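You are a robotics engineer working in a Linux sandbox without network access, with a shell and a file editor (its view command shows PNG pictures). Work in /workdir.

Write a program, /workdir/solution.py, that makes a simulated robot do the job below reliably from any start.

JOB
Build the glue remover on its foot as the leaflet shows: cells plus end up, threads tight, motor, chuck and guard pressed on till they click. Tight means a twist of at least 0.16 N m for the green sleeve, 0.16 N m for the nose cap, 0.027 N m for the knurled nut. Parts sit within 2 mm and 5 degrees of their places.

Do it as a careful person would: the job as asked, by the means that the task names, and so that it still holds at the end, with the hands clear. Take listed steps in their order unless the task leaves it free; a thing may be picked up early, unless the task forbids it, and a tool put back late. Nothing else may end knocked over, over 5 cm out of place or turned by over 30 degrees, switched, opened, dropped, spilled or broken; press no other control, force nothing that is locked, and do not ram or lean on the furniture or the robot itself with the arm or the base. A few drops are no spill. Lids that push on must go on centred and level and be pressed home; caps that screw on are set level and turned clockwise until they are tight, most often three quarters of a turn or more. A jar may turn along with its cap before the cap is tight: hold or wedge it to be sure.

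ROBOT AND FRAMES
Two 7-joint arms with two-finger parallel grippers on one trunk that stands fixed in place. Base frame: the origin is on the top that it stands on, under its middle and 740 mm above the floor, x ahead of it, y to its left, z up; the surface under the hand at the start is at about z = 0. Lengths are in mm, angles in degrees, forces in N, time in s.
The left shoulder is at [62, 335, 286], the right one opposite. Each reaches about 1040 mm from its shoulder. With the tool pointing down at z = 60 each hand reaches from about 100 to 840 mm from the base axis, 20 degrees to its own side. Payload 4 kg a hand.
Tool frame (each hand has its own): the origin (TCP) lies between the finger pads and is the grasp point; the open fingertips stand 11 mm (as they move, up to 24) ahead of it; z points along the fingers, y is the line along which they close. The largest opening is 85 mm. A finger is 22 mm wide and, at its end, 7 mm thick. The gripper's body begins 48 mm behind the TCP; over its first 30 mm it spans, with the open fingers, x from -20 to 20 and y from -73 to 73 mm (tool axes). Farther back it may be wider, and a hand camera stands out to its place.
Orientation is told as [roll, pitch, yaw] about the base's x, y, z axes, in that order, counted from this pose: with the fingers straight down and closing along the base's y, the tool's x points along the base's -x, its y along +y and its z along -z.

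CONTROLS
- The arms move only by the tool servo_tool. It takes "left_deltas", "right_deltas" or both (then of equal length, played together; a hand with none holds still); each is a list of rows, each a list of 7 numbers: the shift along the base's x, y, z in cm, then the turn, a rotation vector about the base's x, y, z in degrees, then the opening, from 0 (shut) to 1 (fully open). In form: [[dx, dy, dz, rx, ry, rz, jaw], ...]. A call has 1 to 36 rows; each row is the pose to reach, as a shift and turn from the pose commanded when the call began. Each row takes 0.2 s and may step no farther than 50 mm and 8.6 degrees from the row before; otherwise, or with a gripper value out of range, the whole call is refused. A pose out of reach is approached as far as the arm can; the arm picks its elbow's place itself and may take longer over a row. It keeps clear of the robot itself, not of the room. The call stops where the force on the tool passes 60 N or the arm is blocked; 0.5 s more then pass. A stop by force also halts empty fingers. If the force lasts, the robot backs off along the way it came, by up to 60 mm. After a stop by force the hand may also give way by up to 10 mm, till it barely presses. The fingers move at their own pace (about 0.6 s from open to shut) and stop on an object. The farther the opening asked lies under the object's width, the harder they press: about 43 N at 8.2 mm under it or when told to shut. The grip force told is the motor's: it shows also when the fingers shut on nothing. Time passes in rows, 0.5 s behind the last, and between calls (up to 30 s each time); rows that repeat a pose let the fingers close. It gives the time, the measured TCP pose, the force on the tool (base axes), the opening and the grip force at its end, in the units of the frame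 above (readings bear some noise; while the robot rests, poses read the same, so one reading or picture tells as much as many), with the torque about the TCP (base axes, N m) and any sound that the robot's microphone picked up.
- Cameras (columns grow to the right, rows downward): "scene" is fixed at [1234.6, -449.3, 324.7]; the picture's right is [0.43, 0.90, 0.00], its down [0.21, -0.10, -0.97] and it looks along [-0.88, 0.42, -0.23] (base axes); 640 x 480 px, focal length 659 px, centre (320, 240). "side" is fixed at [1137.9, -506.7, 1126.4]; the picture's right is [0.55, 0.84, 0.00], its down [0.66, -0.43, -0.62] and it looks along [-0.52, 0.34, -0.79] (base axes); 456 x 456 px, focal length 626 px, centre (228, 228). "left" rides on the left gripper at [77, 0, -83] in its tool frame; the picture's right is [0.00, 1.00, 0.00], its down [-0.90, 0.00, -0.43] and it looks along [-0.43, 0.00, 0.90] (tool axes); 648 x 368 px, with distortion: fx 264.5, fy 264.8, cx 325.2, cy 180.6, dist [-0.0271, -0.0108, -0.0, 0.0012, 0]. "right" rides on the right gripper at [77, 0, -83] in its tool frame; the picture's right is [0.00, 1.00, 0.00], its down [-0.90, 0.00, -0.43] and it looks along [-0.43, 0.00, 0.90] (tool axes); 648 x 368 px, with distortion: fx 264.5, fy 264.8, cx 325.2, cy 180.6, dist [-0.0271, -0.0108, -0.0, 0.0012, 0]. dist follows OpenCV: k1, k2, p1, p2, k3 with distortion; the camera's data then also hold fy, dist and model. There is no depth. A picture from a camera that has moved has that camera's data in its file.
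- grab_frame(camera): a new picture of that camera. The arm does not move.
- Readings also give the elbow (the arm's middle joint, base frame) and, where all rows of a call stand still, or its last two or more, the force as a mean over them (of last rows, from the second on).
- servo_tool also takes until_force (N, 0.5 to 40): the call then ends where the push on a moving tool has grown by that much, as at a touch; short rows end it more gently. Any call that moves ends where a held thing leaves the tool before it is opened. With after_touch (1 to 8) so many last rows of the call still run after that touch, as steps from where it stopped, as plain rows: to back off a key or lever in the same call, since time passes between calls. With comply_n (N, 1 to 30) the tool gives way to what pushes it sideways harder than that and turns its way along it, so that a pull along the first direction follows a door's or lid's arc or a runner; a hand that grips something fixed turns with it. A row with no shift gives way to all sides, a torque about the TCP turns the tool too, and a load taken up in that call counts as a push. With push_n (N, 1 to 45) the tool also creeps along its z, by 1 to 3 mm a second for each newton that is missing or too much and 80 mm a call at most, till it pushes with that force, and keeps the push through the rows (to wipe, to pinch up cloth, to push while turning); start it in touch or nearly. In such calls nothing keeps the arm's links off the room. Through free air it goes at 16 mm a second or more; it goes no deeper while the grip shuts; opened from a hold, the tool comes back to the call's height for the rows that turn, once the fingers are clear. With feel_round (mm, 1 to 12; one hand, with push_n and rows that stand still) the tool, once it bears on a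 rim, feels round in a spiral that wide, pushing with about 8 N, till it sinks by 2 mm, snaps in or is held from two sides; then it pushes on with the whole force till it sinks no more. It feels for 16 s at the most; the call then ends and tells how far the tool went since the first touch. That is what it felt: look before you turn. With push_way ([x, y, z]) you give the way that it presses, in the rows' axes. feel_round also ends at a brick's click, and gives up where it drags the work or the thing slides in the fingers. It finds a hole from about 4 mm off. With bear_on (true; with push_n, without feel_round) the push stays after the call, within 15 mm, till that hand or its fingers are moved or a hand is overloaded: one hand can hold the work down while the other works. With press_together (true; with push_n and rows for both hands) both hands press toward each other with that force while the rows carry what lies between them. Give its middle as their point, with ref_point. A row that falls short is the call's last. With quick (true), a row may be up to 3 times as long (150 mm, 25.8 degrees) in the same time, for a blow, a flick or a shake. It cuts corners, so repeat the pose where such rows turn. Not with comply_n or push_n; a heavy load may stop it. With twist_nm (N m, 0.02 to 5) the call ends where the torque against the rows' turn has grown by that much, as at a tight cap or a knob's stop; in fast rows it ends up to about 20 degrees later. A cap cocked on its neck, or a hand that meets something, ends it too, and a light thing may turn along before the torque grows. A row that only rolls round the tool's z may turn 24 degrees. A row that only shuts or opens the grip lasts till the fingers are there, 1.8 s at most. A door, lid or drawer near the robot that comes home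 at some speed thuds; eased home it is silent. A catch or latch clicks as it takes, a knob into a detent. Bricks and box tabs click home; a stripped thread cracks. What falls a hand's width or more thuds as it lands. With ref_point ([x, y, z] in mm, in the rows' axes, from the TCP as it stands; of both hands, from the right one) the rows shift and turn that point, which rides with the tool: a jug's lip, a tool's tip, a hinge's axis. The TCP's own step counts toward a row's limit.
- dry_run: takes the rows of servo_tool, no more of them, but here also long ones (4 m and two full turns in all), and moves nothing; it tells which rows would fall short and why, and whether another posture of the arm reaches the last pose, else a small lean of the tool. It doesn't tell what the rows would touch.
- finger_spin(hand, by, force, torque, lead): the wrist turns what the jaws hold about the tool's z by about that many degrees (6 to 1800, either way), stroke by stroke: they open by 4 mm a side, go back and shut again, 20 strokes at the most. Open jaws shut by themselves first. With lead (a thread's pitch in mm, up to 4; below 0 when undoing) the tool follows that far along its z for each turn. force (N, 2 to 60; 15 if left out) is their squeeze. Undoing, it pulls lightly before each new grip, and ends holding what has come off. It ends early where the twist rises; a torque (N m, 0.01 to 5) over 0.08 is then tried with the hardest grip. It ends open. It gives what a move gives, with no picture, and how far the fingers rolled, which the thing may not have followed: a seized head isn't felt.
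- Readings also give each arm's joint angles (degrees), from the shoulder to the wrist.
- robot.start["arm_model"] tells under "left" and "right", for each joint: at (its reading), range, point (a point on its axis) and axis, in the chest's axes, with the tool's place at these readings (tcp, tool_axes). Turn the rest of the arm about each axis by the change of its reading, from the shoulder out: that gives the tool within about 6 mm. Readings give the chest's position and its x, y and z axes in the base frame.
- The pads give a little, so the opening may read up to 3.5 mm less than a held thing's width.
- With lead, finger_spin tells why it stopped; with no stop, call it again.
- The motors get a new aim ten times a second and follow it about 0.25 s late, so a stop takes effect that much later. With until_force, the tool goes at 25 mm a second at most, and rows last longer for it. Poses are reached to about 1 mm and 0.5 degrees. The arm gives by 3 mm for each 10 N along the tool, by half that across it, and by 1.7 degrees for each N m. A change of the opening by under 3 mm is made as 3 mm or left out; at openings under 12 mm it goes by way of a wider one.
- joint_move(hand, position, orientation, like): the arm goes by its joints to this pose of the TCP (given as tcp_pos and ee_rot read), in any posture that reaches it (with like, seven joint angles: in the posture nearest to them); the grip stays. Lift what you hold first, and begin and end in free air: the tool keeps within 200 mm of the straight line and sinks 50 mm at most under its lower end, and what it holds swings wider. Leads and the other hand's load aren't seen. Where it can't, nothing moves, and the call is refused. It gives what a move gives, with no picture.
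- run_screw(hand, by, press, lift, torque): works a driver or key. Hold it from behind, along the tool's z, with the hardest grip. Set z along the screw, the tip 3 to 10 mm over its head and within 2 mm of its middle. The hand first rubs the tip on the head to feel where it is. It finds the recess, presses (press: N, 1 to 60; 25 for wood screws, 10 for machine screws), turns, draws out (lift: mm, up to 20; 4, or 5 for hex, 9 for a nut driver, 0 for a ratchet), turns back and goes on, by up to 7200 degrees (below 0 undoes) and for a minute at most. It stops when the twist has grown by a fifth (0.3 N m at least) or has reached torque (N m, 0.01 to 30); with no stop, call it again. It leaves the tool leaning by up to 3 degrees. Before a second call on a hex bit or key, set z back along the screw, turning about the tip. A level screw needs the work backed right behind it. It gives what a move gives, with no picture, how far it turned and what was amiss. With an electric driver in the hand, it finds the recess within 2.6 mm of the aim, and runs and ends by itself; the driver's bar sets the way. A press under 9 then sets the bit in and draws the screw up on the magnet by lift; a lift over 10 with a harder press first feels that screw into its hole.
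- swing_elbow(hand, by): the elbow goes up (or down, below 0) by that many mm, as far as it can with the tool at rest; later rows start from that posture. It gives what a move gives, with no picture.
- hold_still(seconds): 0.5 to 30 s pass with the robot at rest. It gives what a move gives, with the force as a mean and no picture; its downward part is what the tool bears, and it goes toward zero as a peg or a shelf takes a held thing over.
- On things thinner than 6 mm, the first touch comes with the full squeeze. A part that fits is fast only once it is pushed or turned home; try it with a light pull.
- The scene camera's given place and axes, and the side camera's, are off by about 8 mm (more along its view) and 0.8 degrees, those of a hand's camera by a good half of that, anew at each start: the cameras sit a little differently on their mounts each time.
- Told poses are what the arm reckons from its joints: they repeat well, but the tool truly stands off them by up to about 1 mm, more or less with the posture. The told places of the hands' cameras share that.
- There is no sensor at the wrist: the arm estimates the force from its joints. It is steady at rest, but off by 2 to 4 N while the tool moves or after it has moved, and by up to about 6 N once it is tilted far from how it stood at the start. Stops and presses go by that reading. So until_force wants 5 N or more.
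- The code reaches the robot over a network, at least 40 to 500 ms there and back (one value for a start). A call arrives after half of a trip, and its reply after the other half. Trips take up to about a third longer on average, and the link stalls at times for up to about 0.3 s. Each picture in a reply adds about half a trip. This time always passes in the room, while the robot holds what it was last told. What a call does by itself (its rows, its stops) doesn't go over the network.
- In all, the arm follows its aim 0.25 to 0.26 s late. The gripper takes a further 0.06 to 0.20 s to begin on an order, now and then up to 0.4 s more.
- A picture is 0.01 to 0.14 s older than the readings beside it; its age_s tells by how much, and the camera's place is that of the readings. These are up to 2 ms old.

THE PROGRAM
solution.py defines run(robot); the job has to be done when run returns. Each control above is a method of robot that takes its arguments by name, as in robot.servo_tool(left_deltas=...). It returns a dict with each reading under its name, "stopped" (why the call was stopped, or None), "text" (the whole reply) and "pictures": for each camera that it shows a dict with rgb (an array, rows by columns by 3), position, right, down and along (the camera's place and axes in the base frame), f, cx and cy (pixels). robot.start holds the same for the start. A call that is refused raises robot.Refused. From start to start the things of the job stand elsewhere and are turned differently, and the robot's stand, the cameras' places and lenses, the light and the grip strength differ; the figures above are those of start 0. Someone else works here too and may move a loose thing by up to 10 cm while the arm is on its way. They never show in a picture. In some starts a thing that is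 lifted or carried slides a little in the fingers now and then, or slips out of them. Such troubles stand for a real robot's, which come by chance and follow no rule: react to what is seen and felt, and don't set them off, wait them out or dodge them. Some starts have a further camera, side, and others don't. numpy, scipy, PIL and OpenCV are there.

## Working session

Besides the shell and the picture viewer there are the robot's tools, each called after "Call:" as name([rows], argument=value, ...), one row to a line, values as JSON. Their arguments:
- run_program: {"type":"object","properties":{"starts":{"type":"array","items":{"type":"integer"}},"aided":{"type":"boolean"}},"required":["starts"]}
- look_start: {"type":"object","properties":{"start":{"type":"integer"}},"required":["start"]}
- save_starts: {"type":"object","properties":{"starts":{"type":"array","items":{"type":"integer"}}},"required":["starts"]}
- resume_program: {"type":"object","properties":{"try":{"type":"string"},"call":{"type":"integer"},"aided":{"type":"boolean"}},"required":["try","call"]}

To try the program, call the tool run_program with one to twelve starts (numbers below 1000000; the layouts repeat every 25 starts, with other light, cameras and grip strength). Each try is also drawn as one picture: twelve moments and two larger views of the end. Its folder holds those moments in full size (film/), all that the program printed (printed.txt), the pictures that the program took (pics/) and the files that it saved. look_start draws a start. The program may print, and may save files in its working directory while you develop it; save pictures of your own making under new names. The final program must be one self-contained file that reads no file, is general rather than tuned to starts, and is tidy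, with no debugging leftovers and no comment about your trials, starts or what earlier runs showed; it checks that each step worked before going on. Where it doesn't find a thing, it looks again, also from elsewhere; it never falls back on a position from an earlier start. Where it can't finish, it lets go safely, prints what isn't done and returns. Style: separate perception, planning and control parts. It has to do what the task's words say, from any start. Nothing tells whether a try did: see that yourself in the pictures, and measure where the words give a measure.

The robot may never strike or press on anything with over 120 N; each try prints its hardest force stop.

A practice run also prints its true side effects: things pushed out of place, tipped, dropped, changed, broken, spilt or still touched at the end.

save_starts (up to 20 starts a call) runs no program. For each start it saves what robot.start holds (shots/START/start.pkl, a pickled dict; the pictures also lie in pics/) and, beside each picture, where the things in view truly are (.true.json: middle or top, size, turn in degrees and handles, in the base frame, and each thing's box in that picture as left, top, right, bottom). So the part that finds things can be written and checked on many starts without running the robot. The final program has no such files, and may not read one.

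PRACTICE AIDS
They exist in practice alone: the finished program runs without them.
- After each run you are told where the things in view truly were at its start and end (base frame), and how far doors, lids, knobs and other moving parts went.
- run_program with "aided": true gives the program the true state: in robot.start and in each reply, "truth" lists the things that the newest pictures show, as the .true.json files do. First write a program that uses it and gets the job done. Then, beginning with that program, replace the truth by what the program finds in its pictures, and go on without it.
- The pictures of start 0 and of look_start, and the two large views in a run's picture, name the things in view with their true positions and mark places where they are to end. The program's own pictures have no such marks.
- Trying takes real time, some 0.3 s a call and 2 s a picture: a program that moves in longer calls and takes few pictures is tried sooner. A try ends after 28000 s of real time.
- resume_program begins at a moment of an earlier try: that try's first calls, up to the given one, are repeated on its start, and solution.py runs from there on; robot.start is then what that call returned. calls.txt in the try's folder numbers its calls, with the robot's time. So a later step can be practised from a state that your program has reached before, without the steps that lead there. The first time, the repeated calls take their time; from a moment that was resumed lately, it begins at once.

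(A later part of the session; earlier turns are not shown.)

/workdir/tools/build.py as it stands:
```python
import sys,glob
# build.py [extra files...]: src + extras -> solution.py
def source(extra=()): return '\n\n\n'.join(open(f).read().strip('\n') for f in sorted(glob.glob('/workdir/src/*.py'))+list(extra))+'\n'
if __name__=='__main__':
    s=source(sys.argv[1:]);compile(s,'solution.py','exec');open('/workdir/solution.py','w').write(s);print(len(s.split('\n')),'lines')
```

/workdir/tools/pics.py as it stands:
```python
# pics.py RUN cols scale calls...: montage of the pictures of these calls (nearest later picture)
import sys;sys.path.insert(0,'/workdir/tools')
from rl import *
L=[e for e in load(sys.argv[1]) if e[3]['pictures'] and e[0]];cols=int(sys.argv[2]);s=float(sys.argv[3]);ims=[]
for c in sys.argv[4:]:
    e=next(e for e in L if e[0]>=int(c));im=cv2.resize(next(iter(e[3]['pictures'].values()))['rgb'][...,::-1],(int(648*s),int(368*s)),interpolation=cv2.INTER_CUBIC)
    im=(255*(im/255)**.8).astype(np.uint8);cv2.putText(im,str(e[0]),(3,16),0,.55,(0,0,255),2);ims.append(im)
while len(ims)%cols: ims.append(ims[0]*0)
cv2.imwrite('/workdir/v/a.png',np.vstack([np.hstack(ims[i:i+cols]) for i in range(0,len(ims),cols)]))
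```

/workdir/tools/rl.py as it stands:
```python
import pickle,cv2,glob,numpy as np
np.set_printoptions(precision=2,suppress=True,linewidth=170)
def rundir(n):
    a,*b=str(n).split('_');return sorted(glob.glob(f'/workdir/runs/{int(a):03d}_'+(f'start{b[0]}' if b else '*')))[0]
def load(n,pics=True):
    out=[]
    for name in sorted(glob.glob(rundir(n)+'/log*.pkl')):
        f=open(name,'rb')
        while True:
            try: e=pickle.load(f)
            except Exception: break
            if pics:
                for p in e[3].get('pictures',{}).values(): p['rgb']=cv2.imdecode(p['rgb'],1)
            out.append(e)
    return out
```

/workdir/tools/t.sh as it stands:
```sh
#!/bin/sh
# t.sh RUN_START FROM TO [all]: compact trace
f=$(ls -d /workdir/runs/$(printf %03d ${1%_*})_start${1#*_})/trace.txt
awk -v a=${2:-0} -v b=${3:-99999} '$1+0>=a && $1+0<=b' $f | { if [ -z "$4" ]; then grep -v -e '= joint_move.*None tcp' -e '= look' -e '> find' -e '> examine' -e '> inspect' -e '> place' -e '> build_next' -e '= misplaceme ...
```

```bash
cd /workdir && W=210 tools/t.sh 64_170 185 300 | cut -c1-200 | head -120
```

```text
 186 432 = measure(motor cup,[2],[58.6,61.1]) -> (0.60,(500.6,-34.5,59.4)/ax[-0.002,-0.002,1.0]/y-2.2) 
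 186 432 < inspect -> True (-0.0,0.0,59.1)/ax[-0.002,-0.002,1.0]/y-2.4 
 186 432 < sits -> True 
 186 432 ===== motor
 192 445 = search(motor,[2],(561.2,-159.7,14.2)/ax[-0.347,-0.938,-0.0]/y72.2,0.33) -> 0.52 (560.3,-158.9,14.1)/ax[-0.345,-0.939,-0.0]/y67.4 
 192 445 = identify(motor,[2],(560.3,-158.9,14.1)/ax[-0.345,-0.939,-0.0]/y67.4) -> (0.52,(560.3,-158.9,14.1)/ax[-0.345,-0.939,-0.0]/y70.3,0.23) [3.2s]
 192 445 < examine -> True (560.3,-158.9,14.1)/ax[-0.345,-0.939,-0.0]/y70.3 [4.9s]
 192 445 = plan_toward_seat(motor,[2],0.60,True) True 
 192 445 > take(motor,Carry(2.47 right w27.7 open[41.7,41.7] grasp(-15.0,-0.0,39.0)/ax[0.707,0.0,-0.707]/y0.0 goal(500.6,-34.6,67.3)/up/y90.3 above[-9,43,2,113,-76,47,-34] over[9,39,1,106,-65,51,133])
 195 456 = play([3],41.70) tcp(547.0,-195.3,89.3) F[2.7,3.0,0.0] w42.2 
 196 458 = play([8],uf=9) tcp(547.2,-195.4,51.2) F[2.6,2.9,-1.0] w42.2 
 198 461 = play([8],uf=7) tcp(547.0,-196.5,29.3) F[2.2,3.0,0.1] w42.2 
 199 463 = play([3],0) tcp(547.1,-196.5,29.5) F[2.3,3.0,0.2] w27.7 
 200 463 = fit_gripped(motor,(560.0,-160.0,14.0)/ax[-0.345,-0.939,-0.0]/y70.0,[1]) -> (-16.4,0.0,38.4)/ax[0.704,0.001,-0.71]/y0.1 
 201 465 = play([4]) tcp(546.6,-196.4,37.0) F[2.1,3.7,-2.2] w27.7 
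 202 466 = play([5]) tcp(546.3,-196.7,89.4) F[4.0,3.8,-0.6] w27.7 
 202 466 < take held (-16.4,0.0,38.4)/ax[0.704,0.001,-0.71]/y0.1 planned (-17.0,0.0,38.2)/ax[0.707,0.0,-0.707]/y0.0 
 202 466 > insert()
 205 479 = play([2]) tcp(500.4,-49.5,134.8) F[1.7,4.6,-1.3] w27.7 
 206 479 = fit_held(motor,(-16.4,0.0,38.4)/ax[0.704,0.001,-0.71]/y0.1) -> (-16.4,0.0,38.4)/ax[0.704,0.001,-0.71]/y0.1 
 207 482 = play([4],uf=9) tcp(501.0,-50.7,115.9) F[1.1,2.1,-0.7] w27.7 
 207 482 > _feel_in((500.9,-35.5,66.8)/up/y90.3)
 208 485 = play([15],uf=6) -> TOUCH15 tcp(501.5,-50.7,107.2) F[1.5,0.9,0.6] w27.7 
 209 487 = play([6],push_n=7.30) tcp(501.6,-50.7,106.9) F[0.5,-0.1,7.1] w27.7 
 209 487 < _feel_in -> True 
 210 490 = play([3],41.70) tcp(501.5,-51.0,107.2) F[1.4,1.8,-0.5] w42.6 
 211 491 = play([5]) tcp(501.3,-50.2,133.7) F[1.3,1.1,-0.2] w42.6 
 211 491 > sits(motor,67,3.70)
 212 493 = play([3]) tcp(500.4,-50.8,167.9) F[2.4,2.2,-0.5] w42.6 
 213 495 = play([3],85.00) tcp(500.7,-50.6,168.3) F[2.3,2.4,-0.3] w85.1 
 218 506 = measure(motor,[2],[66.0,68.5,71.0]) -> (0.01,(499.9,-34.5,65.6)/ax[0.021,-0.016,1.0]/y0.3) 
 220 512 = measure(motor,[3],[66.0,68.5,71.0,73.5,76.0]) -> (0.03,(501.4,-35.5,75.7)/ax[-0.031,0.005,1.0]/y0.3) 
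 222 518 = measure(motor,[4],[66.0,68.5,71.0,73.5,76.0]) -> (0.02,(500.4,-34.0,77.3)/ax[0.016,-0.025,1.0]/y0.3) 
 222 518 < inspect -> False [3.8s]
 222 518 < sits -> False [3.8s]
 222 518 PRINT Setback: the motor doesn't sit right
 222 518 > recover()
 222 518 ===== motor
 222 518 > review()
 222 518 > verify(motor)
 222 518 > sits(motor,67,3.70)
 226 526 = measure(motor,[2],[66.0,68.5,71.0]) -> (0.01,(500.7,-35.0,65.9)/ax[0.006,0.008,1.0]/y0.3) 
 228 532 = measure(motor,[3],[66.0,68.5,71.0,73.5,76.0]) -> (0.02,(500.7,-34.7,77.1)/ax[-0.018,0.013,1.0]/y0.3) 
 230 538 = measure(motor,[4],[66.0,68.5,71.0,73.5,76.0]) -> (0.03,(500.5,-34.4,77.1)/ax[0.013,-0.024,1.0]/y0.3) 
 230 538 < inspect -> False [3.7s]
 230 538 < sits -> False [3.7s]
 230 538 > take_off(motor)
 230 538 < examine -> False None 
 232 544 = search(motor,[1]) -> 0.51 (492.9,22.5,14.1)/ax[0.046,0.999,0.0]/y85.7 
 237 558 = search(motor,[2],(492.9,22.5,14.1)/ax[0.046,0.999,0.0]/y85.7,0.33) -> 0.46 (493.4,22.0,14.1)/ax[0.043,0.999,-0.0]/y-89.4 [1.8s]
 237 558 = identify(motor,[2],(493.4,22.0,14.1)/ax[0.043,0.999,-0.0]/y-89.4) -> (0.46,(493.4,22.0,14.1)/ax[0.043,0.999,-0.0]/y-84.0,0.22) [4.3s]
 237 558 < examine -> True (493.4,22.0,14.1)/ax[0.043,0.999,-0.0]/y-84.0 [8.7s]
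 237 558 < verify -> False [15.7s]
 237 558 > verify(motor cup)
 237 558 > sits(motor cup,58.60,1.60)
 242 575 = measure(motor cup,[2],[58.6,61.1]) -> (0.00,(501.1,-33.7,57.4)/ax[-0.0,-0.023,1.0]/y5.5) 
 244 580 = measure(motor cup,[3],[58.6,61.1,63.6]) -> (0.00,(501.5,-33.7,57.8)/ax[-0.005,-0.044,0.999]/y4.9) 
 246 586 = measure(motor cup,[4],[58.6,61.1,63.6]) -> (0.00,(501.6,-34.1,58.1)/ax[-0.003,-0.03,1.0]/y3.6) 
 246 586 < inspect -> False [3.5s]
 246 586 < sits -> False [3.5s]
 246 586 > square_up()
 246 586 = plan_stand([2],54.90,[2],40) -> (1,[33.64,39.48,-0.02,83.79,0.01,56.72,-33.44]) 
 249 598 = play([3],85.00) tcp(501.7,-34.6,128.8) F[2.5,2.8,1.6] w85.1 
 251 601 = play([11],uf=9) tcp(501.6,-34.4,78.4) F[3.6,0.1,0.1] w85.1 
 252 602 = play([2]) tcp(501.6,-34.4,78.4) F[3.5,0.1,0.2] w85.1 
 253 604 = play([2]) tcp(500.5,-34.0,78.4) F[3.3,0.1,-0.3] w85.1 
 254 605 = play([2]) tcp(500.8,-35.2,78.6) F[3.2,0.4,-0.7] w85.1 
 255 606 = play([2],uf=8) tcp(501.3,-34.4,73.8) F[2.4,1.2,-0.6] w85.1 
 256 608 = play([3],64) tcp(501.3,-34.4,73.8) F[2.4,1.2,-0.5] w64.2 
 257 609 = play([3],52) tcp(501.3,-34.4,73.8) F[2.4,1.2,-0.6] w52.4 
 258 611 = play([3],0) tcp(501.4,-34.5,73.9) F[2.3,0.9,-0.5] w17.9 
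 259 613 = play([7],push_n=6.50) tcp(501.3,-34.4,74.3) F[-0.3,0.2,8.0] w17.5 
 260 616 = play([3],53.40) tcp(501.3,-34.5,74.1) F[2.5,1.8,0.7] w54.0 
 261 617 = play([5]) tcp(501.1,-34.2,100.5) F[2.0,1.9,0.3] w54.0 
 261 617 = plan_stand([2],54.90,[2],40) -> (1,[33.64,39.48,-0.02,83.79,0.01,56.73,56.56]) 
 262 619 = play([3]) tcp(501.2,-34.2,136.4) F[2.2,2.0,1.4] w54.0 
 264 626 = play([3],85.00) tcp(501.1,-34.3,129.0) F[3.2,0.6,0.9] w84.7 
 266 629 = play([11],uf=9) tcp(500.8,-34.3,77.7) F[2.6,2.4,1.2] w84.7 
 267 630 = play([2],uf=8) tcp(500.8,-34.5,73.7) F[2.2,1.5,1.9] w84.7 
 268 632 = play([3],64) tcp(500.7,-34.5,73.7) F[2.2,1.6,1.8] w63.8 
 269 634 = play([3],52) tcp(500.7,-34.4,73.7) F[2.2,1.6,1.8] w52.1 
 270 635 = play([3],0) tcp(501.2,-34.1,76.0) F[2.5,-0.2,5.9] w0.0 
 271 638 = play([7],push_n=12.90) tcp(502.2,-32.7,75.9) F[0.5,-1.7,12.5] w0.0 
 272 640 = play([3],53.40) tcp(502.2,-32.2,76.7) F[2.0,-0.1,0.5] w53.2 
 273 642 = play([5]) tcp(501.0,-34.5,99.5) F[2.0,1.0,0.7] w53.2 
 273 642 > sits(motor cup,58.60,1.60)
 274 644 = play([3]) tcp(501.3,-34.0,134.6) F[-0.2,1.9,1.4] w53.2 
 275 646 = play([3],85.00) tcp(500.8,-33.9,133.9) F[0.3,0.8,1.4] w85.1 
 279 653 = measure(motor cup,[2],[58.6,61.1]) -> (0.00,(501.3,-33.6,58.5)/ax[0.034,0.021,0.999]/y-0.1) 
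 281 658 = measure(motor cup,[3],[58.6,61.1,63.6]) -> (0.00,(501.6,-33.3,58.0)/ax[-0.015,-0.069,0.998]/y5.4) 
 283 664 = measure(motor cup,[4],[58.6,61.1,63.6]) -> (0.01,(502.0,-33.3,58.0)/ax[-0.04,-0.072,0.997]/y5.5) 
 283 664 < inspect -> False [3.3s]
 283 664 < sits -> False [3.3s]
 283 664 > take_off(motor cup)
 283 664 < examine -> False None 
 285 668 = search(motor cup,[1]) -> 0.47 (517.3,25.2,19.7)/ax[0.954,-0.3,-0.0]/y164.0 
 291 683 = search(motor cup,[2],(517.3,25.2,19.7)/ax[0.954,-0.3,-0.0]/y164.0,0.33) -> 0.22 None 
 291 683 = identify(motor cup,[2],(517.3,25.2,19.7)/ax[0.954,-0.3,-0.0]/y164.0) -> (0.22,(532.0,21.8,19.7)/ax[-0.941,0.337,0.0]/y159.5,0.01) [8.4s]
 294 700 = search(motor cup,[3],(532.0,21.8,19.7)/ax[-0.941,0.337,0.0]/y159.5,0.33) -> 0.23 None 
 294 700 = identify(motor cup,[3],(532.0,21.8,19.7)/ax[-0.941,0.337,0.0]/y159.5) -> (0.23,(532.3,21.0,19.7)/ax[-0.938,0.348,-0.0]/y-88.7,0.02) [12.2s]
 298 724 = search(motor cup,[4],(532.3,21.0,19.7)/ax[-0.938,0.348,-0.0]/y-88.7,0.33) -> 0.31 None [1.6s]
 298 724 = identify(motor cup,[4],(532.3,21.0,19.7)/ax[-0.938,0.348,-0.0]/y-88.7) -> (0.31,(532.2,20.8,19.7)/ax[-0.937,0.348,0.0]/y171.0,0.09) [12.9s]
 298 724 < examine -> True (532.2,20.8,19.7)/ax[-0.937,0.348,0.0]/y171.0 [43.1s]
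 298 724 < verify -> False [52.3s]
 298 724 > verify(round board)
 298 724 > sits(round board,57,1.60)
```

```bash
cd /workdir && for d in runs/0{50,53,55,59,61,62,64}_start*; do awk -v d=$(basename $d) '/=====/{p=$4" "$5} /> _draw_out/{print d, $1, p} /pop|crack/{print d, $1, "SOUND", $NF}' $d/trace.txt; done | head -70; grep -c "_feel_in -> False" runs/0{50,53,55,59,61,62,64}_start*/trace.txt | grep -v ":0"
```

```text
061_start150 246 motor 
061_start153 585 knurled nut
061_start154 612 rod guard
061_start154 626 rod guard
061_start154 643 rod guard
061_start154 693 rod guard
061_start157 744 rod guard
062_start44 266 second cell
062_start44 287 second cell
062_start44 303 second cell
062_start44 320 second cell
062_start44 335 second cell
062_start46 914 rod guard
064_start161 779 rod guard
064_start161 784 SOUND pop
064_start161 796 rod guard
runs/050_start100/trace.txt:1
runs/050_start102/trace.txt:1
runs/050_start104/trace.txt:3
runs/050_start106/trace.txt:1
runs/050_start107/trace.txt:4
runs/050_start108/trace.txt:1
runs/050_start110/trace.txt:8
runs/053_start114/trace.txt:2
runs/053_start123/trace.txt:1
runs/055_start130/trace.txt:1
runs/055_start131/trace.txt:1
runs/055_start133/trace.txt:4
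runs/059_start136/trace.txt:3
runs/061_start150/trace.txt:1
runs/061_start153/trace.txt:1
runs/061_start154/trace.txt:4
runs/061_start157/trace.txt:1
runs/062_start44/trace.txt:5
runs/062_start46/trace.txt:1
runs/064_start161/trace.txt:2
```

```bash
cd /workdir && python3 tools/pics.py 064_170 3 1 206 215 218; grep -n "^ *2\(0[5-9]\|1[0-8]\) " runs/064_start170/trace.txt | cut -c1-260; grep -n "thud" runs/064_start170/trace.txt | cut -c1-200 | head
```

```text
378: 205    479       = play(right, [2], None) -> None tcp(500.4, -49.5, 134.8) F[1.7, 4.6, -1.3] w27.7  
379: 206    479       = look(right) ->   
380: 206    479       = fit_held(motor, (-16.4, 0.0, 38.4)/ax[0.704, 0.001, -0.71]/y0.1) -> (-16.4, 0.0, 38.4)/ax[0.704, 0.001, -0.71]/y0.1  
381: 206    479       = misplacement(others=[1]) -> [0.34, -0.96, -0.51]  
382: 207    482       = play(right, [4], None, until_force=9) -> None tcp(501.0, -50.7, 115.9) F[1.1, 2.1, -0.7] w27.7  
383: 207    482       > _feel_in((500.9, -35.5, 66.8)/ax[0.0, 0.0, 1.0]/y90.3)
384: 208    485         = play(right, [15], None, until_force=6) -> stopped in row 15 (right hand): the force on the tool changed by as much as was asked; the commanded pose now lies on the row's line, as far along as the tool got tcp(501.5, -50.7, 107.2) F[1.
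385: 209    487         = play(right, [6], push_n=7.30, push_way=[3]) -> None tcp(501.6, -50.7, 106.9) F[0.5, -0.1, 7.1] w27.7  
386: 209    487       < _feel_in -> True  
387: 210    490       = play(right, [3], 41.70) -> None tcp(501.5, -51.0, 107.2) F[1.4, 1.8, -0.5] w42.6  
388: 211    491       = play(right, [5], None) -> None tcp(501.3, -50.2, 133.7) F[1.3, 1.1, -0.2] w42.6  
389: 211    491   > sits(motor, 67, 3.70)
390: 211    491     > inspect(motor)
391: 212    493       = play(right, [3], None) -> None tcp(500.4, -50.8, 167.9) F[2.4, 2.2, -0.5] w42.6  
392: 213    495       = play(right, [3], 85.00) -> None tcp(500.7, -50.6, 168.3) F[2.3, 2.4, -0.3] w85.1  
393: 214    498       = joint_move(right, [37.49, 21.66, 1.42, 98.89, -2.62, 55.32, 118.59]) -> None tcp(415.5, -54.6, 208.7) F[2.7, 1.6, 0.9] w85.1  
394: 215    500       = joint_move(right, [42.06, 26.17, 0.01, 97.87, 15.96, 44.8, 127.72]) -> None tcp(479.0, -30.7, 190.9) F[1.9, 1.8, -0.2] w85.1  
395: 216    500       = look(right) ->   
396: 216    500       = misplacement(motor, [1]) -> [-0.73, -0.49, -0.68]  
397: 217    506       = joint_move(right, [42.19, 45.8, 0.02, 61.15, 12.05, 84.62, 45.51]) -> None tcp(504.7, -12.3, 190.6) F[3.2, 0.8, 0.5] w85.1  
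398: 218    506       = look(right) ->   
399: 218    506       = misplacement(motor, [1]) -> [-0.2, 0.36, -0.43]  
400: 218    506       = measure(motor, [2], [66.0, 68.5, 71.0]) -> (0.01, (499.9, -34.5, 65.6)/ax[0.021, -0.016, 1.0]/y0.3)  
```

View /workdir/v/a.png

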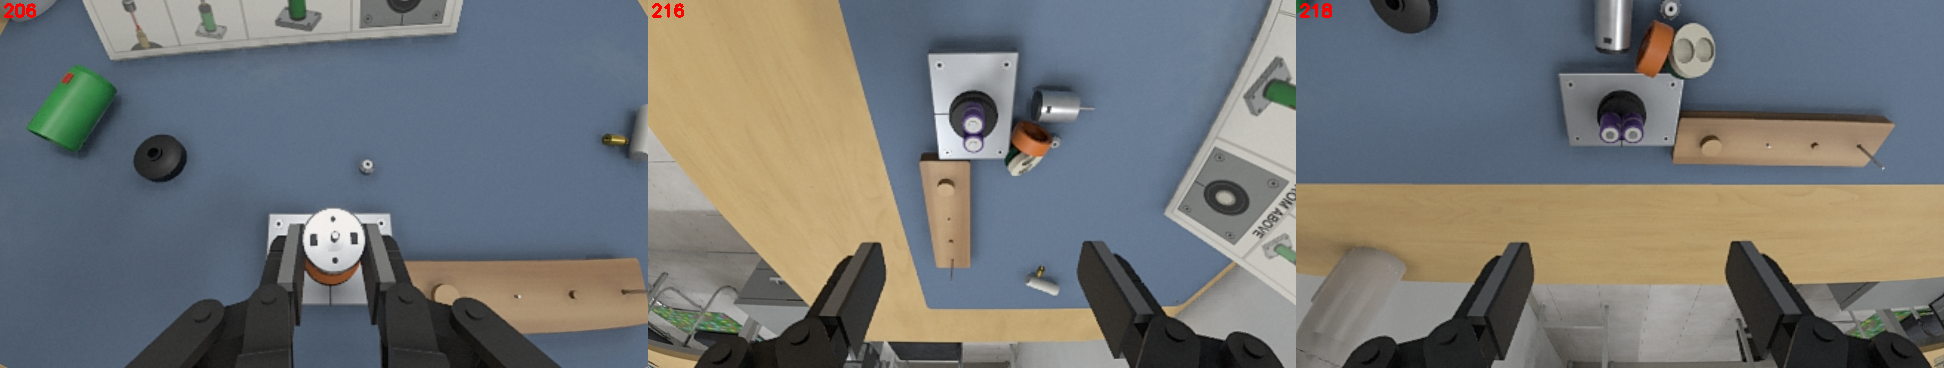

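```bash
cd /workdir && cat tools/feel.py | head -30; cat tools/pics.py; sed -n 1,60p tools/dev.py; W=210 tools/t.sh 64_161 335 400 | cut -c1-200 | head -60
```

```text
# feel.py RUN...: what each insertion needed
exec(open('/workdir/tools/insp.py').read().split("if __name__")[0])
S=collections.defaultdict(list)
for n in runs_of(sys.argv[1:]):
    cur=None
    for l in open(rundir(n)+'/trace.txt'):
        if m:=re.search('===== (.*)',l): part=m[1]
        if '> _feel_in' in l: cur=''
        elif cur is not None and 'feel_round' in l: cur+='F'
        elif cur is not None and 'play([9]' in l and 'push_n' in l: cur+='t'
        elif cur is not None and 'push_n' in l: cur+='p'
        elif '< _feel_in' in l: S[part].append((cur+('' if 'True' in l else '!'),n));cur=None
for p in PARTS: v=S[p.name];print('%-15s'%p.name,sum(c=='p' for c,_ in v),'of',len(v),' '.join('%s:%s'%(n,c) for c,n in v if c!='p'))
# pics.py RUN cols scale calls...: montage of the pictures of these calls (nearest later picture)
import sys;sys.path.insert(0,'/workdir/tools')
from rl import *
L=[e for e in load(sys.argv[1]) if e[3]['pictures'] and e[0]];cols=int(sys.argv[2]);s=float(sys.argv[3]);ims=[]
for c in sys.argv[4:]:
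    e=next(e for e in L if e[0]>=int(c));im=cv2.resize(next(iter(e[3]['pictures'].values()))['rgb'][...,::-1],(int(648*s),int(368*s)),interpolation=cv2.INTER_CUBIC)
    im=(255*(im/255)**.8).astype(np.uint8);cv2.putText(im,str(e[0]),(3,16),0,.55,(0,0,255),2);ims.append(im)
while len(ims)%cols: ims.append(ims[0]*0)
cv2.imwrite('/workdir/v/a.png',np.vstack([np.hstack(ims[i:i+cols]) for i in range(0,len(ims),cols)]))
import sys,time;sys.path.insert(0,'/workdir/tools')
from rl import *
import build
open('/tmp/devsrc.py','w').write(build.source())
exec(compile(build.source(),'/tmp/devsrc.py','exec'))
M0=Pose([0.52,5.79,4.9],turn([-0.21,0.13,-0.13]))
def tool_of(o,h): return Pose(o[h+'_tcp_pos'],Rotation.from_euler('xyz',o[h+'_ee_rot'],degrees=True).as_matrix()@TOOL_DOWN)
def views_of(n,h='right',mount=M0):
    V=[];last=None
    for k,name,kw,o,dt in load(n):
        if h+'_tcp_pos' in o: last=o
        if k and h in o['pictures']:
            v=View(o['pictures'][h],mount,tool_of(last,h),last[h+'_grip_width']);v.call=k;v.truth=o.get('truth');V.append(v)
    return V
def draw(v,items,centre=None,half=None,px=380,gam=.75,label='',others=()):
    if centre is None: centre=items[0][1](items[0][0].middle)
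    half=half or items[0][0].reach*1.25
    c=v.project(np.array(centre,float));s=px/2/(half*v.scale(centre))
    A=np.array([[s,0,px/2-s*c[0]],[0,s,px/2-s*c[1]]])
    im=cv2.warpAffine(v.rgb,A,(px,px),flags=cv2.INTER_CUBIC);im=(255*(im.clip(0,255)/255)**gam).astype(np.uint8)[...,::-1].copy()
    for sh,po in items:
        _,u,n,w=outline_in(v,sh,po,others)
        for a in u@A[:,:2].T+A[:,2]: cv2.circle(im,(int(a[0]*16),int(a[1]*16)),14,(0,0,255),-1,cv2.LINE_AA,4)
    cv2.putText(im,label,(3,14),0,.45,(0,255,255),1);return im
def save(ims,cols,f='/workdir/v/a.png'):
    ims=list(ims)
    while len(ims)%cols: ims.append(ims[0]*0)
    cv2.imwrite(f,np.vstack([np.hstack(ims[i:i+cols]) for i in range(0,len(ims),cols)]))
def lie(shape,c,yaw):
    R=turn(Z*yaw)@turn(Y*90);return Pose(np.array(c,float)-R@shape.middle,R)
SH={'purple cell':'CELL','contact bridge':'BRIDGE','round board':'BOARD','motor cup':'CUP','steel rod':'ROD','silver motor':'MOTOR','green sleeve':'SLEEVE','nose cap':'CAP','brass chuck':'CHUCK','knurled nut':'NUT','rod guard':'GUARD','parts block':'BLOCK'}
def true_pose(t):
    s=globals()[SH[t['name']]]
    if t['tilt']>45: return s,lie(s,t['centre'],t['yaw']-(90 if t['name']=='rod guard' else 0))
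    return s,upright([*t['centre'][:2],t['foot_top_z'][0]],t['yaw'])
def start_of(i):
    import pickle;return pickle.load(open(f'/workdir/shots/{i}/start.pkl','rb'))
def start_views(s):
    return {c:View(p,None,*((tool_of(s,c),85.) if c in('left','right') else ())) for c,p in s['pictures'].items()}
def all_views(n,mounts={}):
    """hand views of a run, with .call .truth .side"""
    L=load(n);s=L[0][3];V=[];last={h:s for h in('left','right')}
    mat={h:mat_tint(s['pictures'][h]['rgb']) for h in last};cam={h:tool_of(s,h).inv()@View(s['pictures'][h]).told for h in last}
    for k,name,kw,o,dt in L[1:]:
        for h in last:
            if h+'_tcp_pos' in o: last[h]=o
            if h in o['pictures']:
                v=View(o['pictures'][h],mounts.get(h),None,last[h][h+'_grip_width'],mat[h]);v.tool=v.told@cam[h].inv();v.call=k;v.truth=o.get('truth');v.side=h;V.append(v)
    return V
def data(n):
    import pickle
    tags,m,leaf=pickle.load(open(rundir(n)+'/meta.pkl','rb'));tags=dict(tags);V=all_views(n,{h:Pose(*m[h][:2]) for h in m})
    for v in V: v.tag=tags.get(v.call,'cal')
    return V,Pose(*next(m[h][2] for h in m if m[h][2])),Pose(*leaf)
DATA=['29_3','29_17']+['30_%d'%i for i in(0,2,5,6,7,9,12,13,15,18,20)]
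NM=dict(zip(['purple cell','purple cell','contact bridge','round board','motor cup','silver motor','green sleeve','nose cap','brass chuck','steel rod','knurled nut','rod guard'],PARTS))
def tpose(t):
    if t['name']=='parts block': return BLOCK,upright([*t['centre'][:2],0],t['yaw'])
    p=NM[t['name']];side=45<t['tilt']<135;z=t['centre'][2]-p.radius if side else t['foot_top_z'][0]
    z=0 if z<2 else PLATE_TOP if 12<z<15 else z
 335 805 = play([3],41.70) tcp(632.8,-189.6,91.5) F[-0.7,1.4,1.0] w41.6 
 336 808 = play([8],uf=9) tcp(633.5,-189.5,53.1) F[0.2,2.8,-0.3] w41.6 
 338 810 = play([8],uf=7) tcp(635.7,-190.4,31.5) F[0.0,2.1,0.5] w41.6 
 339 812 = play([3],0) tcp(635.9,-190.4,31.8) F[0.2,2.6,0.4] w27.2 
 340 812 = fit_gripped(motor,(602.5,-172.5,14.0)/ax[0.877,-0.481,-0.0]/y151.2,[2]) -> (-27.1,0.4,31.7)/ax[0.916,-0.002,-0.401]/y-0.4 
 341 814 = play([4]) tcp(635.2,-191.0,40.0) F[-0.2,1.6,-1.6] w27.2 
 342 816 = play([5]) tcp(635.0,-190.9,91.7) F[-0.4,2.0,-1.4] w27.2 
 342 816 < take held (-27.1,0.4,31.7)/ax[0.916,-0.002,-0.401]/y-0.4 planned (-27.0,0.0,31.5)/ax[0.914,0.0,-0.407]/y-0.0 
 342 816 > insert()
 347 830 = play([2]) tcp(413.6,-44.3,133.6) F[1.7,5.7,-0.8] w27.2 
 348 830 = fit_held(motor,(-27.1,0.4,31.7)/ax[0.916,-0.002,-0.401]/y-0.4) -> (-27.1,0.4,31.7)/ax[0.916,-0.002,-0.401]/y-0.4 
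 349 833 = play([4],uf=9) tcp(414.5,-45.3,115.0) F[3.2,5.7,-1.4] w27.2 
 349 833 > _feel_in((399.4,-35.0,67.2)/up/y149.3)
 350 834 = play([2]) tcp(415.2,-44.1,114.9) F[3.0,4.2,-2.1] w27.2 
 351 836 = play([2]) tcp(415.3,-44.1,115.0) F[3.0,4.2,-2.2] w27.2 
 352 837 = play([2]) tcp(414.8,-45.1,115.8) F[1.9,3.9,-2.0] w27.2 
 353 841 = play([16],uf=6) -> TOUCH15 tcp(414.8,-45.1,105.3) F[3.0,4.4,0.2] w27.2 
 354 843 = play([6],push_n=6.00) tcp(414.8,-44.9,105.1) F[2.7,3.9,4.2] w27.2 
 354 843 < _feel_in -> True 
 355 845 = play([3],41.70) tcp(414.9,-44.9,105.2) F[2.8,4.3,-0.8] w42.0 
 356 847 = play([5]) tcp(414.4,-45.0,132.5) F[2.6,4.3,-2.8] w42.0 
 356 847 > sits(motor,67,3.70)
 357 849 = play([3]) tcp(414.4,-44.6,167.9) F[3.2,4.7,-1.4] w42.0 
 358 851 = play([3],85.00) tcp(414.6,-44.5,167.4) F[2.5,4.6,-2.0] w84.8 
 365 864 = measure(motor,[2],[66.0,68.5,71.0]) -> (0.43,(399.3,-35.0,68.2)/ax[-0.049,0.005,0.999]/y-0.7) 
 365 864 < inspect -> True (0.9,0.4,67.9)/ax[-0.049,0.005,0.999]/y0.0 
 365 864 < sits -> False 
 365 864 PRINT Setback: the motor doesn't sit right
 365 864 > recover()
 365 864 ===== motor
 365 864 > review()
 365 864 > verify(motor)
 365 864 > sits(motor,67,3.70)
 370 873 = measure(motor,[2],[66.0,68.5,71.0]) -> (0.49,(397.3,-34.9,66.9)/ax[0.004,-0.001,1.0]/y-0.7) 
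 370 873 < inspect -> True (-1.1,0.4,66.7)/ax[0.004,-0.001,1.0]/y-0.0 
 370 873 < sits -> True 
 370 873 < verify -> True 
 370 873 > click(motor)
 370 873 > _stand_over(motor,37.60,14.00,14.00,40)
 370 873 = plan_stand([12],49.55,[2],40) -> (7,[40.98,26.34,0.01,97.39,-0.0,56.26,-10.99]) 
 373 879 = play([3],14.00) tcp(397.4,-35.4,178.6) F[-1.2,1.6,0.3] w13.6 
 375 883 = play([10],uf=9) tcp(397.7,-35.2,133.1) F[-0.5,-0.1,0.1] w13.6 
 376 884 = play([2]) tcp(397.8,-35.2,133.5) F[-0.7,-0.1,0.2] w13.6 
 377 885 = play([2]) tcp(397.7,-34.0,133.1) F[-1.1,-1.2,0.4] w13.6 
 378 886 = play([2]) tcp(397.9,-35.3,133.3) F[-1.2,-1.4,0.2] w13.6 
 378 886 < _stand_over -> (397.8,-34.8,128.6)/ax[0.0,0.0,-1.0]/y30.0 
 379 889 = play([12],uf=5) -> TOUCH9 tcp(398.4,-34.5,128.4) F[-1.8,-0.4,1.8] w14.0 
 380 890 = play([3]) tcp(398.1,-34.4,128.3) F[-1.5,-0.2,4.3] w14.0 
 381 892 = play([3]) tcp(398.0,-34.5,128.2) F[-1.7,0.1,7.8] w14.0 
 382 893 = play([3]) tcp(398.3,-34.5,128.1) F[-2.0,-0.1,11.3] w14.0 
 383 894 = play([3]) tcp(398.2,-34.3,127.7) F[-1.8,-0.5,15.2] w14.0 
 384 896 = play([3]) tcp(398.4,-34.3,127.6) F[-2.4,-0.4,18.9] w14.0 
 385 897 = play([3]) tcp(398.3,-34.4,127.6) F[-1.9,-0.3,20.4] w14.0 
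 386 899 = play([3]) tcp(398.4,-34.3,127.5) F[-2.3,-0.9,24.1] w14.0 
 387 900 = play([3]) tcp(398.3,-34.1,127.4) F[-2.2,-1.4,27.6] w14.0 
 388 901 = play([3]) tcp(398.5,-34.3,127.2) F[-2.7,-1.2,31.2] w14.0 
 389 903 = play([3]) tcp(398.5,-34.7,126.3) F[-2.0,-1.6,34.2] w14.0 snap 
 390 905 = play([8]) tcp(397.5,-35.2,158.8) F[-1.5,0.0,-0.9] w13.6 
 390 905 < click -> 34.00 
 390 905 > sits(motor,66,2.50)
```

```bash
cd /workdir && cat src/30_vision.py
```

```text
# ======================================================================================
# Perception: pictures, and fitting shapes to them
# ======================================================================================

def fingertip(width):
    """How far the fingertips stand ahead of the TCP at this opening."""
    return 24.3 - 57.3 + np.sqrt(57.3 ** 2 - (width / 2 - 5) ** 2)


def finger_boxes(width):
    """Lower and upper corners of boxes round the hand's +y half, in the tool frame."""
    tip, inner = fingertip(width), width / 2
    return np.array([[[-11.8, inner - 0.6, tip - 40], [11.8, inner + 14.5, tip + 1]],
                     [[-20, inner - 5, tip - 62], [20, inner + 34, tip - 35]],
                     [[-24, -1, -110], [24, 76, -44]]])


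def tints_of(rgb):
    """log(R/G), log(B/G) and the log of the brightness of each pixel."""
    level = np.log(cv2.GaussianBlur(np.asarray(rgb, np.float32)[..., :3], (0, 0), 0.6) + 4)
    return np.dstack([level[..., 0] - level[..., 1], level[..., 2] - level[..., 1], level.mean(2)])


def mat_tint(rgb):
    """The mat's tint, which tells the camera's colour cast and gain: the bluest that is common in a picture."""
    pixels, peaks = tints_of(rgb)[::3, ::3].reshape(-1, 3), []
    for seed in itertools.product((-0.36, -0.21, -0.06), (0.05, 0.2, 0.35)):
        tint = np.array([*seed, 4.65], np.float32)
        for radius in (0.1, 0.08, 0.06, 0.05, 0.05, 0.05):
            near = (norm(pixels[:, :2] - tint[:2]) < radius) & (pixels[:, 2] > 3.5)
            if near.sum() > 100:
                tint = np.median(pixels[near], 0)
        peaks.append((min(near.mean(), 0.03), tint[1] - tint[0], tint))
    return max(peaks, key=lambda peak: peak[:2])[2]


def told_pose(picture):
    axes = np.array([picture["right"], picture["down"], picture["along"]], float).T
    return Pose(picture["position"], Rotation.from_matrix(axes).as_matrix())


def match_frames(pairs):
    """From pairs of told poses of a tool and its camera: the camera's pose in the tool frame, and the
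    level shift that brings the tool's readings into line with the camera's."""
    R = Rotation.from_matrix([tool.R.T @ camera.R for tool, camera in pairs]).mean().as_matrix()
    rows = np.vstack([np.c_[tool.R, X, Y] for tool, _ in pairs] + [0.5 * np.eye(5)[3:]])
    gaps = np.concatenate([camera.p - tool.p for tool, camera in pairs] + [np.zeros(2)])
    solution = np.linalg.lstsq(rows, gaps, rcond=None)[0]
    return Pose(solution[:3], R), np.r_[solution[3:], 0]


class View:
    """A picture with its camera. For a hand camera, tool and width tell where the fingers are."""

    def __init__(self, picture, mount=None, tool=None, width=None, mat=None):
        self.told = told_pose(picture)
        self.camera = self.told if mount is None else self.told @ mount
        self.focal = np.array([picture["f"], picture.get("fy", picture["f"])], float)
        self.centre = np.array([picture["cx"], picture["cy"]], float)
        self.lens = np.array(picture.get("dist", np.zeros(5)), float)
        self.rgb = np.asarray(picture["rgb"])[..., :3].astype(np.float32)
        self.size = np.array(self.rgb.shape[1::-1])
        self.tool, self.width = tool, width
        self.mat = mat_tint(self.rgb) if mat is None else mat
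        self.level = np.log(self.rgb + 10)
        self._slopes, self._densities, self._streaks = {}, {}, None

    def _distort(self, xy):
        k1, k2, p1, p2, k3 = self.lens[:5]
        x, y = xy[..., 0], xy[..., 1]
        r2 = np.minimum(x * x + y * y, 3.0)
        gain = 1 + r2 * (k1 + r2 * (k2 + r2 * k3))
        return np.stack([x * gain + 2 * p1 * x * y + p2 * (r2 + 2 * x * x),
                         y * gain + p1 * (r2 + 2 * y * y) + 2 * p2 * x * y], -1)

    def project(self, points, camera=None):
        local = (camera or self.camera).local(points)
        return self._distort(local[..., :2] / np.maximum(local[..., 2:], 1.0)) * self.focal + self.centre

    def rays(self, pixels):
        seen = (np.asarray(pixels, float) - self.centre) / self.focal
        xy = seen.copy()
        for _ in range(8):
            xy += seen - self._distort(xy)
        return unit(np.concatenate([xy, np.ones_like(xy[..., :1])], -1) @ self.camera.R.T)

    def at_height(self, pixels, z):
        rays = self.rays(pixels)
        return self.camera.p + rays * ((z - self.camera.p[2]) / np.minimum(rays[..., 2:], -1e-3))

    def jacobian(self, points):
        """Pixels per mm of shift, for each point: (n, 2, 3)."""
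        here = self.project(points)
        return np.stack([self.project(points + 0.1 * e) - here for e in np.eye(3)], -1) / 0.1

    def scale(self, point):
        """Pixels per mm at a point."""
        return self.focal[0] / np.maximum(self.camera.local(point)[..., 2], 1.0)

    def sees(self, points, border=4):
        """Which points lie in the picture and aren't behind the hand."""
        pixels = self.project(points)
        seen = ((pixels > border) & (pixels < self.size - 1 - border)).all(-1) & (self.camera.local(points)[:, 2] > 20)
        if self.tool is not None:
            eye = self.tool.local(self.camera.p)
            for mirror in ([1, 1, 1], [1, -1, 1]):
                ray = (self.tool.local(points) - eye) * mirror
                ray[np.abs(ray) < 1e-6] = 1e-6
                cuts = (finger_boxes(self.width)[:, :, None] - eye * mirror) / ray
                enter, leave = cuts.min(1).max(-1), cuts.max(1).min(-1)
                seen &= ~((enter < leave) & (enter < 1) & (leave > 0)).any(0)
        return seen

    def uncovered(self, things):
        """A mask of the pixels that show neither the hand nor these things."""
        grid = np.dstack(np.meshgrid(*(np.arange(1.5, n, 4) for n in self.size)))
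        mask = self.sees(self.camera.p + 300 * self.rays(grid.reshape(-1, 2)), 0).reshape(grid.shape[:2])
        mask = cv2.resize(mask.astype(np.uint8), tuple(self.size), interpolation=cv2.INTER_NEAREST)
        for shape, pose in things:
            local = self.camera.local(pose(shape.points))
            ahead = local[:, 2] > 0.4 * norm(local)
            if ahead.sum() > 2:
                hull = cv2.convexHull(np.round(self.project(pose(shape.points[ahead]))).astype(np.int32))
                cv2.fillConvexPoly(mask, hull, 0)
                cv2.polylines(mask, [hull], True, 0, 3)
        return mask.astype(np.float32)

    def _density(self, colour):
        """How likely each pixel's tint is for a colour, and a level under which it hardly is."""
        if colour not in self._densities:
            tints, rows = tints_of(self.rgb) - self.mat, np.array(TINTS[colour], np.float32)
            peaks = rows[:, 6] / rows[:, 3:6].prod(1)
            density = sum(peak * np.exp(-0.5 * (((tints - row[:3]) / row[3:6]) ** 2).sum(-1))
                          for peak, row in zip(peaks, rows))
            self._densities[colour] = density, 0.012 * (rows[:, 6] @ peaks)
        return self._densities[colour]

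    def likeness(self, colour):
        """For each pixel, the odds (0 to 1) that it shows this colour, or a thin streak, and not the ground."""
        if colour == "streak":
            if self._streaks is None:
                pixels = np.dstack(np.meshgrid(*map(np.arange, self.size)))
                self._streaks = np.max([self.streak(pixels, along) for along in turns_about(Z, np.arange(0, 180, 15))[:, :2, 0]], 0)
            return self._streaks
        density, floor = self._density(colour)
        return density / (density + floor + sum(self._density(other)[0] for other in GROUND if other != colour))

    def streak(self, pixels, along):
        """The odds that a thin line, unlike the even ground to both its sides, runs this way through these pixels."""
        pixels, along, across = (np.float32(a) for a in (pixels, along, along @ [[0, 1], [-1, 0]]))
        middle, left, right = (sum(sample(self.level, pixels + (k * along + side * across)) for k in (-3, -1.5, 0, 1.5, 3)) / 5
                               for side in (0, -4.5, 4.5))
        depth = np.sqrt(((middle - left) * (middle - right)).sum(-1).clip(0)) - 0.6 * norm(left - right)
        return depth.clip(0) ** 2 / (depth ** 2 + 0.08 ** 2)

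    def bareness(self):
        """For each pixel, the odds that it shows the ground."""
        density = sum(self._density(colour)[0] for colour in GROUND)
        return density / (density + 3.0)

    def slopes(self, blur=0.0):
        """Edge strength (0 to 1) times the cosine and sine of twice the edge's normal angle."""
        if blur not in self._slopes:
            if blur:
                self._slopes[blur] = cv2.GaussianBlur(self.slopes(), (0, 0), blur)
            else:
                level = cv2.GaussianBlur(np.log(self.rgb + 18), (0, 0), 0.7)
                grey = level.mean(2, keepdims=True)
                level = 2.0 * (level - grey) + 0.6 * grey
                gx, gy = (cv2.Scharr(level, -1, *d) / 32 for d in ((1, 0), (0, 1)))
                field = np.dstack([(gx * gx - gy * gy).sum(2), 2 * (gx * gy).sum(2)])
                size = np.sqrt(norm(field)) + 1e-6
                ridge = (size / cv2.dilate(size, np.ones((3, 3), np.uint8))) ** 2
                self._slopes[0.0] = field * (ridge / (size * size + 0.035 ** 2))[..., None]
        return self._slopes[blur]


def sample(image, pixels):
    """Bilinear look-up; pixels has the shape (n, m, 2)."""
    return cv2.remap(image, pixels.astype(np.float32), None, cv2.INTER_LINEAR, borderMode=cv2.BORDER_CONSTANT)


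def unhidden(view, points, others):
    seen = view.sees(points)
    for shape, pose in others:
        seen &= ~shape.hides(pose.local(points), pose.local(view.camera.p))
    return seen


def outline_in(view, shape, pose, others=()):
    """The shape's visible edges: points, pixels, normals in the picture and weights."""
    points, tangents, weights = shape.outline(pose.local(view.camera.p))
    points, tangents = pose(points), tangents @ pose.R.T
    seen = unhidden(view, points, others) & (points[:, 2] > -0.5)
    points, tangents, weights = points[seen], tangents[seen], weights[seen]
    pixels = view.project(points)
    along = (view.project(points + 0.1 * tangents) - pixels) / 0.1
    return points, pixels, unit(along) @ [[0, 1], [-1, 0]], weights * norm(along)


def edge_support(view, pixels, normals, blur=0.0):
    """How well edges in the picture agree with these normals; pixels has the shape (n, m, 2)."""
    double = np.stack([normals[:, 0] ** 2 - normals[:, 1] ** 2, 2 * normals[:, 0] * normals[:, 1]], -1)
    return (sample(view.slopes(blur), pixels) * double[:, None]).sum(-1)


def edge_score(views, shape, pose, others=()):
    got = total = 0.0
    for view in views:
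        _, pixels, normals, weights = outline_in(view, shape, pose, others)
        if len(pixels):
            near = pixels[:, None] + np.array([-0.5, 0, 0.5])[:, None] * normals[:, None]
            got += weights @ edge_support(view, near, normals).max(1)
            total += weights.sum()
    return got / (total + 10.0)


def colour_score(views, shape, pose, others=()):
    got = total = 0.0
    for view in views:
        points, colours, weights = shape.skin(pose.local(view.camera.p))
        points = pose(points)
        weights = weights * unhidden(view, points, others) * view.scale(points)
        for colour in set(colours[weights > 0]) - {COLOURS.index("any")}:
            own = colours == colour
            got += weights[own] @ sample(view.likeness(COLOURS[colour]), view.project(points[own])[None])[0]
            total += weights[own].sum()
    return got / (total + 1e-6)


def bare_share(views, points, others=()):
    """The share of these points at which the pictures show the ground."""
    got, total = 0.0, 1e-6
    for view in views:
        seen = unhidden(view, points, others)
        got += sample(view.bareness(), view.project(points)[None])[0] @ seen
        total += seen.sum()
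    return got / total


def surround_score(views, shape, pose, others=()):
    """The share of bare ground just outside a thing's silhouette."""
    got, total = 4.0, 5.0
    others = [thing for thing in others if thing[0] not in (BLOCK, PEDESTAL)]
    for view in views:
        pixels = view.project(pose(shape.points))
        hull = cv2.convexHull(pixels.astype(np.float32))[:, 0]
        edges = np.roll(hull, -1, 0) - hull
        lengths = np.r_[0, np.cumsum(norm(edges))]
        ticks = np.linspace(0, lengths[-1], 48, endpoint=False)
        k = np.searchsorted(lengths, ticks, "right") - 1
        ring = hull[k] + unit(edges[k]) * (ticks - lengths[k])[:, None] \
            + unit(edges[k]) @ [[0, -1], [1, 0]] * (2.5 + 1.5 * view.scale(pose.p))
        seen = unhidden(view, view.at_height(ring, 1.0), others)
        got += sample(view.bareness(), ring[None])[0] @ seen
        total += seen.sum()
    return got / total


def agreement(views, shape, pose, shifts, others, blur):
    """For each shift of a pose, how well edges and colours agree with the pictures."""
    score = np.zeros(len(shifts))
    for view in views:
        middle = pose(shape.middle)
        moves = (view.project(middle + shifts) - view.project(middle)).astype(np.float32)
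        points, pixels, normals, weights = outline_in(view, shape, pose, others)
        if len(points):
            score += (0.5 + blur) * weights @ edge_support(view, pixels[:, None] + moves, normals, blur) / weights.sum()
        points, colours, weights = shape.skin(pose.local(view.camera.p))
        weights = weights * unhidden(view, pose(points), others)
        for colour in set(colours[weights > 0]) - {COLOURS.index("any")}:
            own = np.flatnonzero(colours == colour)[::3]
            moved = view.project(pose(points[own]))[:, None] + moves
            score += weights[own] @ sample(view.likeness(COLOURS[colour]), moved) * 3 / weights.sum()
    return score


def seek(views, shape, pose, span, turns=(0,), others=(), axes=np.eye(3), steps=13):
    """Slide a pose along the first two axes, and turn it about the third, to where edges and colours agree."""
    ticks = np.linspace(-span, span, steps)
    shifts = np.array(list(itertools.product(ticks, ticks, [0]))) @ axes.T
    options = []
    for angle in turns:
        turned = pose.turned(turn(axes[:, 2] * angle), pose(shape.middle))
        score = agreement(views, shape, turned, shifts, others, 1.5) - 0.01 * norm(shifts) / span
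        options.append((score.max(), turned.shifted(shifts[score.argmax()])))
    return max(options, key=lambda option: option[0])[1]


def seek_freely(views, shape, middle, span, others, count=10):
    """The likeliest poses of a thing at any slope whose middle is within span of this point."""
    shifts = np.array(list(itertools.product(np.linspace(-span, span, 9), repeat=3)))
    options = []
    for slope in np.linspace(0, 180, 10):
        for yaw in np.linspace(0, 360, int(np.sin(np.radians(slope)) * 15) + 1, endpoint=False):
            R = turn(Z * yaw) @ turn(Y * slope)
            pose = Pose(middle - R @ shape.middle, R)
            score = agreement(views, shape, pose, shifts, others, 2.5) - 9 * (pose(shape.points)[:, 2].min() + shifts[:, 2] < -4)
            options.append((score.max(), pose.shifted(shifts[score.argmax()])))
    return [pose for _, pose in sorted(options, key=lambda option: -option[0])[:count]]


def nearest_edges(view, pixels, normals, reach):
    """For each pixel, the offset along its normal of the likeliest edge, and that edge's strength."""
    step = 0.5
    offsets = np.arange(-reach - 1, reach + 1.01, step)
    tangents = normals @ [[0, 1], [-1, 0]]
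    line = pixels[:, None] + offsets[:, None] * normals[:, None]
    colour = sum(sample(view.rgb, line + side * tangents[:, None]) for side in (-0.7, 0, 0.7)) / 3
    slope = norm(colour[:, 2:] - colour[:, :-2]) / (np.sqrt(colour[:, 1:-1].mean((1, 2)))[:, None] + 4)
    slope = gaussian_filter1d(slope, 0.8, axis=1, mode="nearest")
    mid, low, high, offsets = slope[:, 1:-1], slope[:, :-2], slope[:, 2:], offsets[2:-2]
    strength = mid * mid / (mid * mid + 0.7 ** 2) * ((mid >= low) & (mid > high))
    best = (strength * np.sqrt(mid) * np.exp(-(offsets / reach) ** 2)).argmax(1)
    rows = np.arange(len(best))
    mid, low, high = mid[rows, best], low[rows, best], high[rows, best]
    return offsets[best] + step * (0.5 * (high - low) / np.maximum(2 * mid - low - high, 1e-6)).clip(-1, 1), \
        strength[rows, best]


def refine(views, shape, pose, freedom, axes=np.eye(3), others=(), reaches=(4, 3, 2, 2, 1.5, 1.5)):
    """Fit a shape's pose to edges. freedom gives how far it may be expected to shift (3 values)
    and turn (3 values), along the given axes, about its middle. Its size may be a little off."""
    prior, firmness = pose, 1 / np.maximum(np.r_[freedom, 0.007], 1e-3) ** 2
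    for reach in reaches:
        middle = pose(shape.middle)
        rows, misses, weights = [], [], []
        for view in views:
            points, pixels, normals, weight = outline_in(view, shape, pose, others)
            if len(points):
                offset, strength = nearest_edges(view, pixels, normals, reach)
                pull = np.einsum("ni,nij->nj", normals, view.jacobian(points))
                rows.append(np.c_[pull @ axes, np.radians(np.cross(points - middle, pull)) @ axes,
                                  (pull * (points - middle)).sum(1)])
                misses.append(offset)
                weights.append(weight * strength / 8)
        if not rows:
            break
        rows, misses, weights = np.vstack(rows), np.concatenate(misses), np.concatenate(weights)
        drift = np.r_[(middle - prior(shape.middle)) @ axes, rotvec(pose.R @ prior.R.T) @ axes, 0]
        step = np.zeros(7)
        for width in reach * np.array([1.0, 0.6, 0.4, 0.3]):
            trust = weights / (1 + ((misses - rows @ step) / width) ** 2) ** 2 / 0.3 ** 2
            step = np.linalg.solve((rows.T * trust) @ rows + np.diag(firmness),
                                   (rows.T * trust) @ misses - firmness * drift)
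        pose = pose.turned(turn(axes @ step[3:6]), middle).shifted(axes @ step[:3])
    return pose
```

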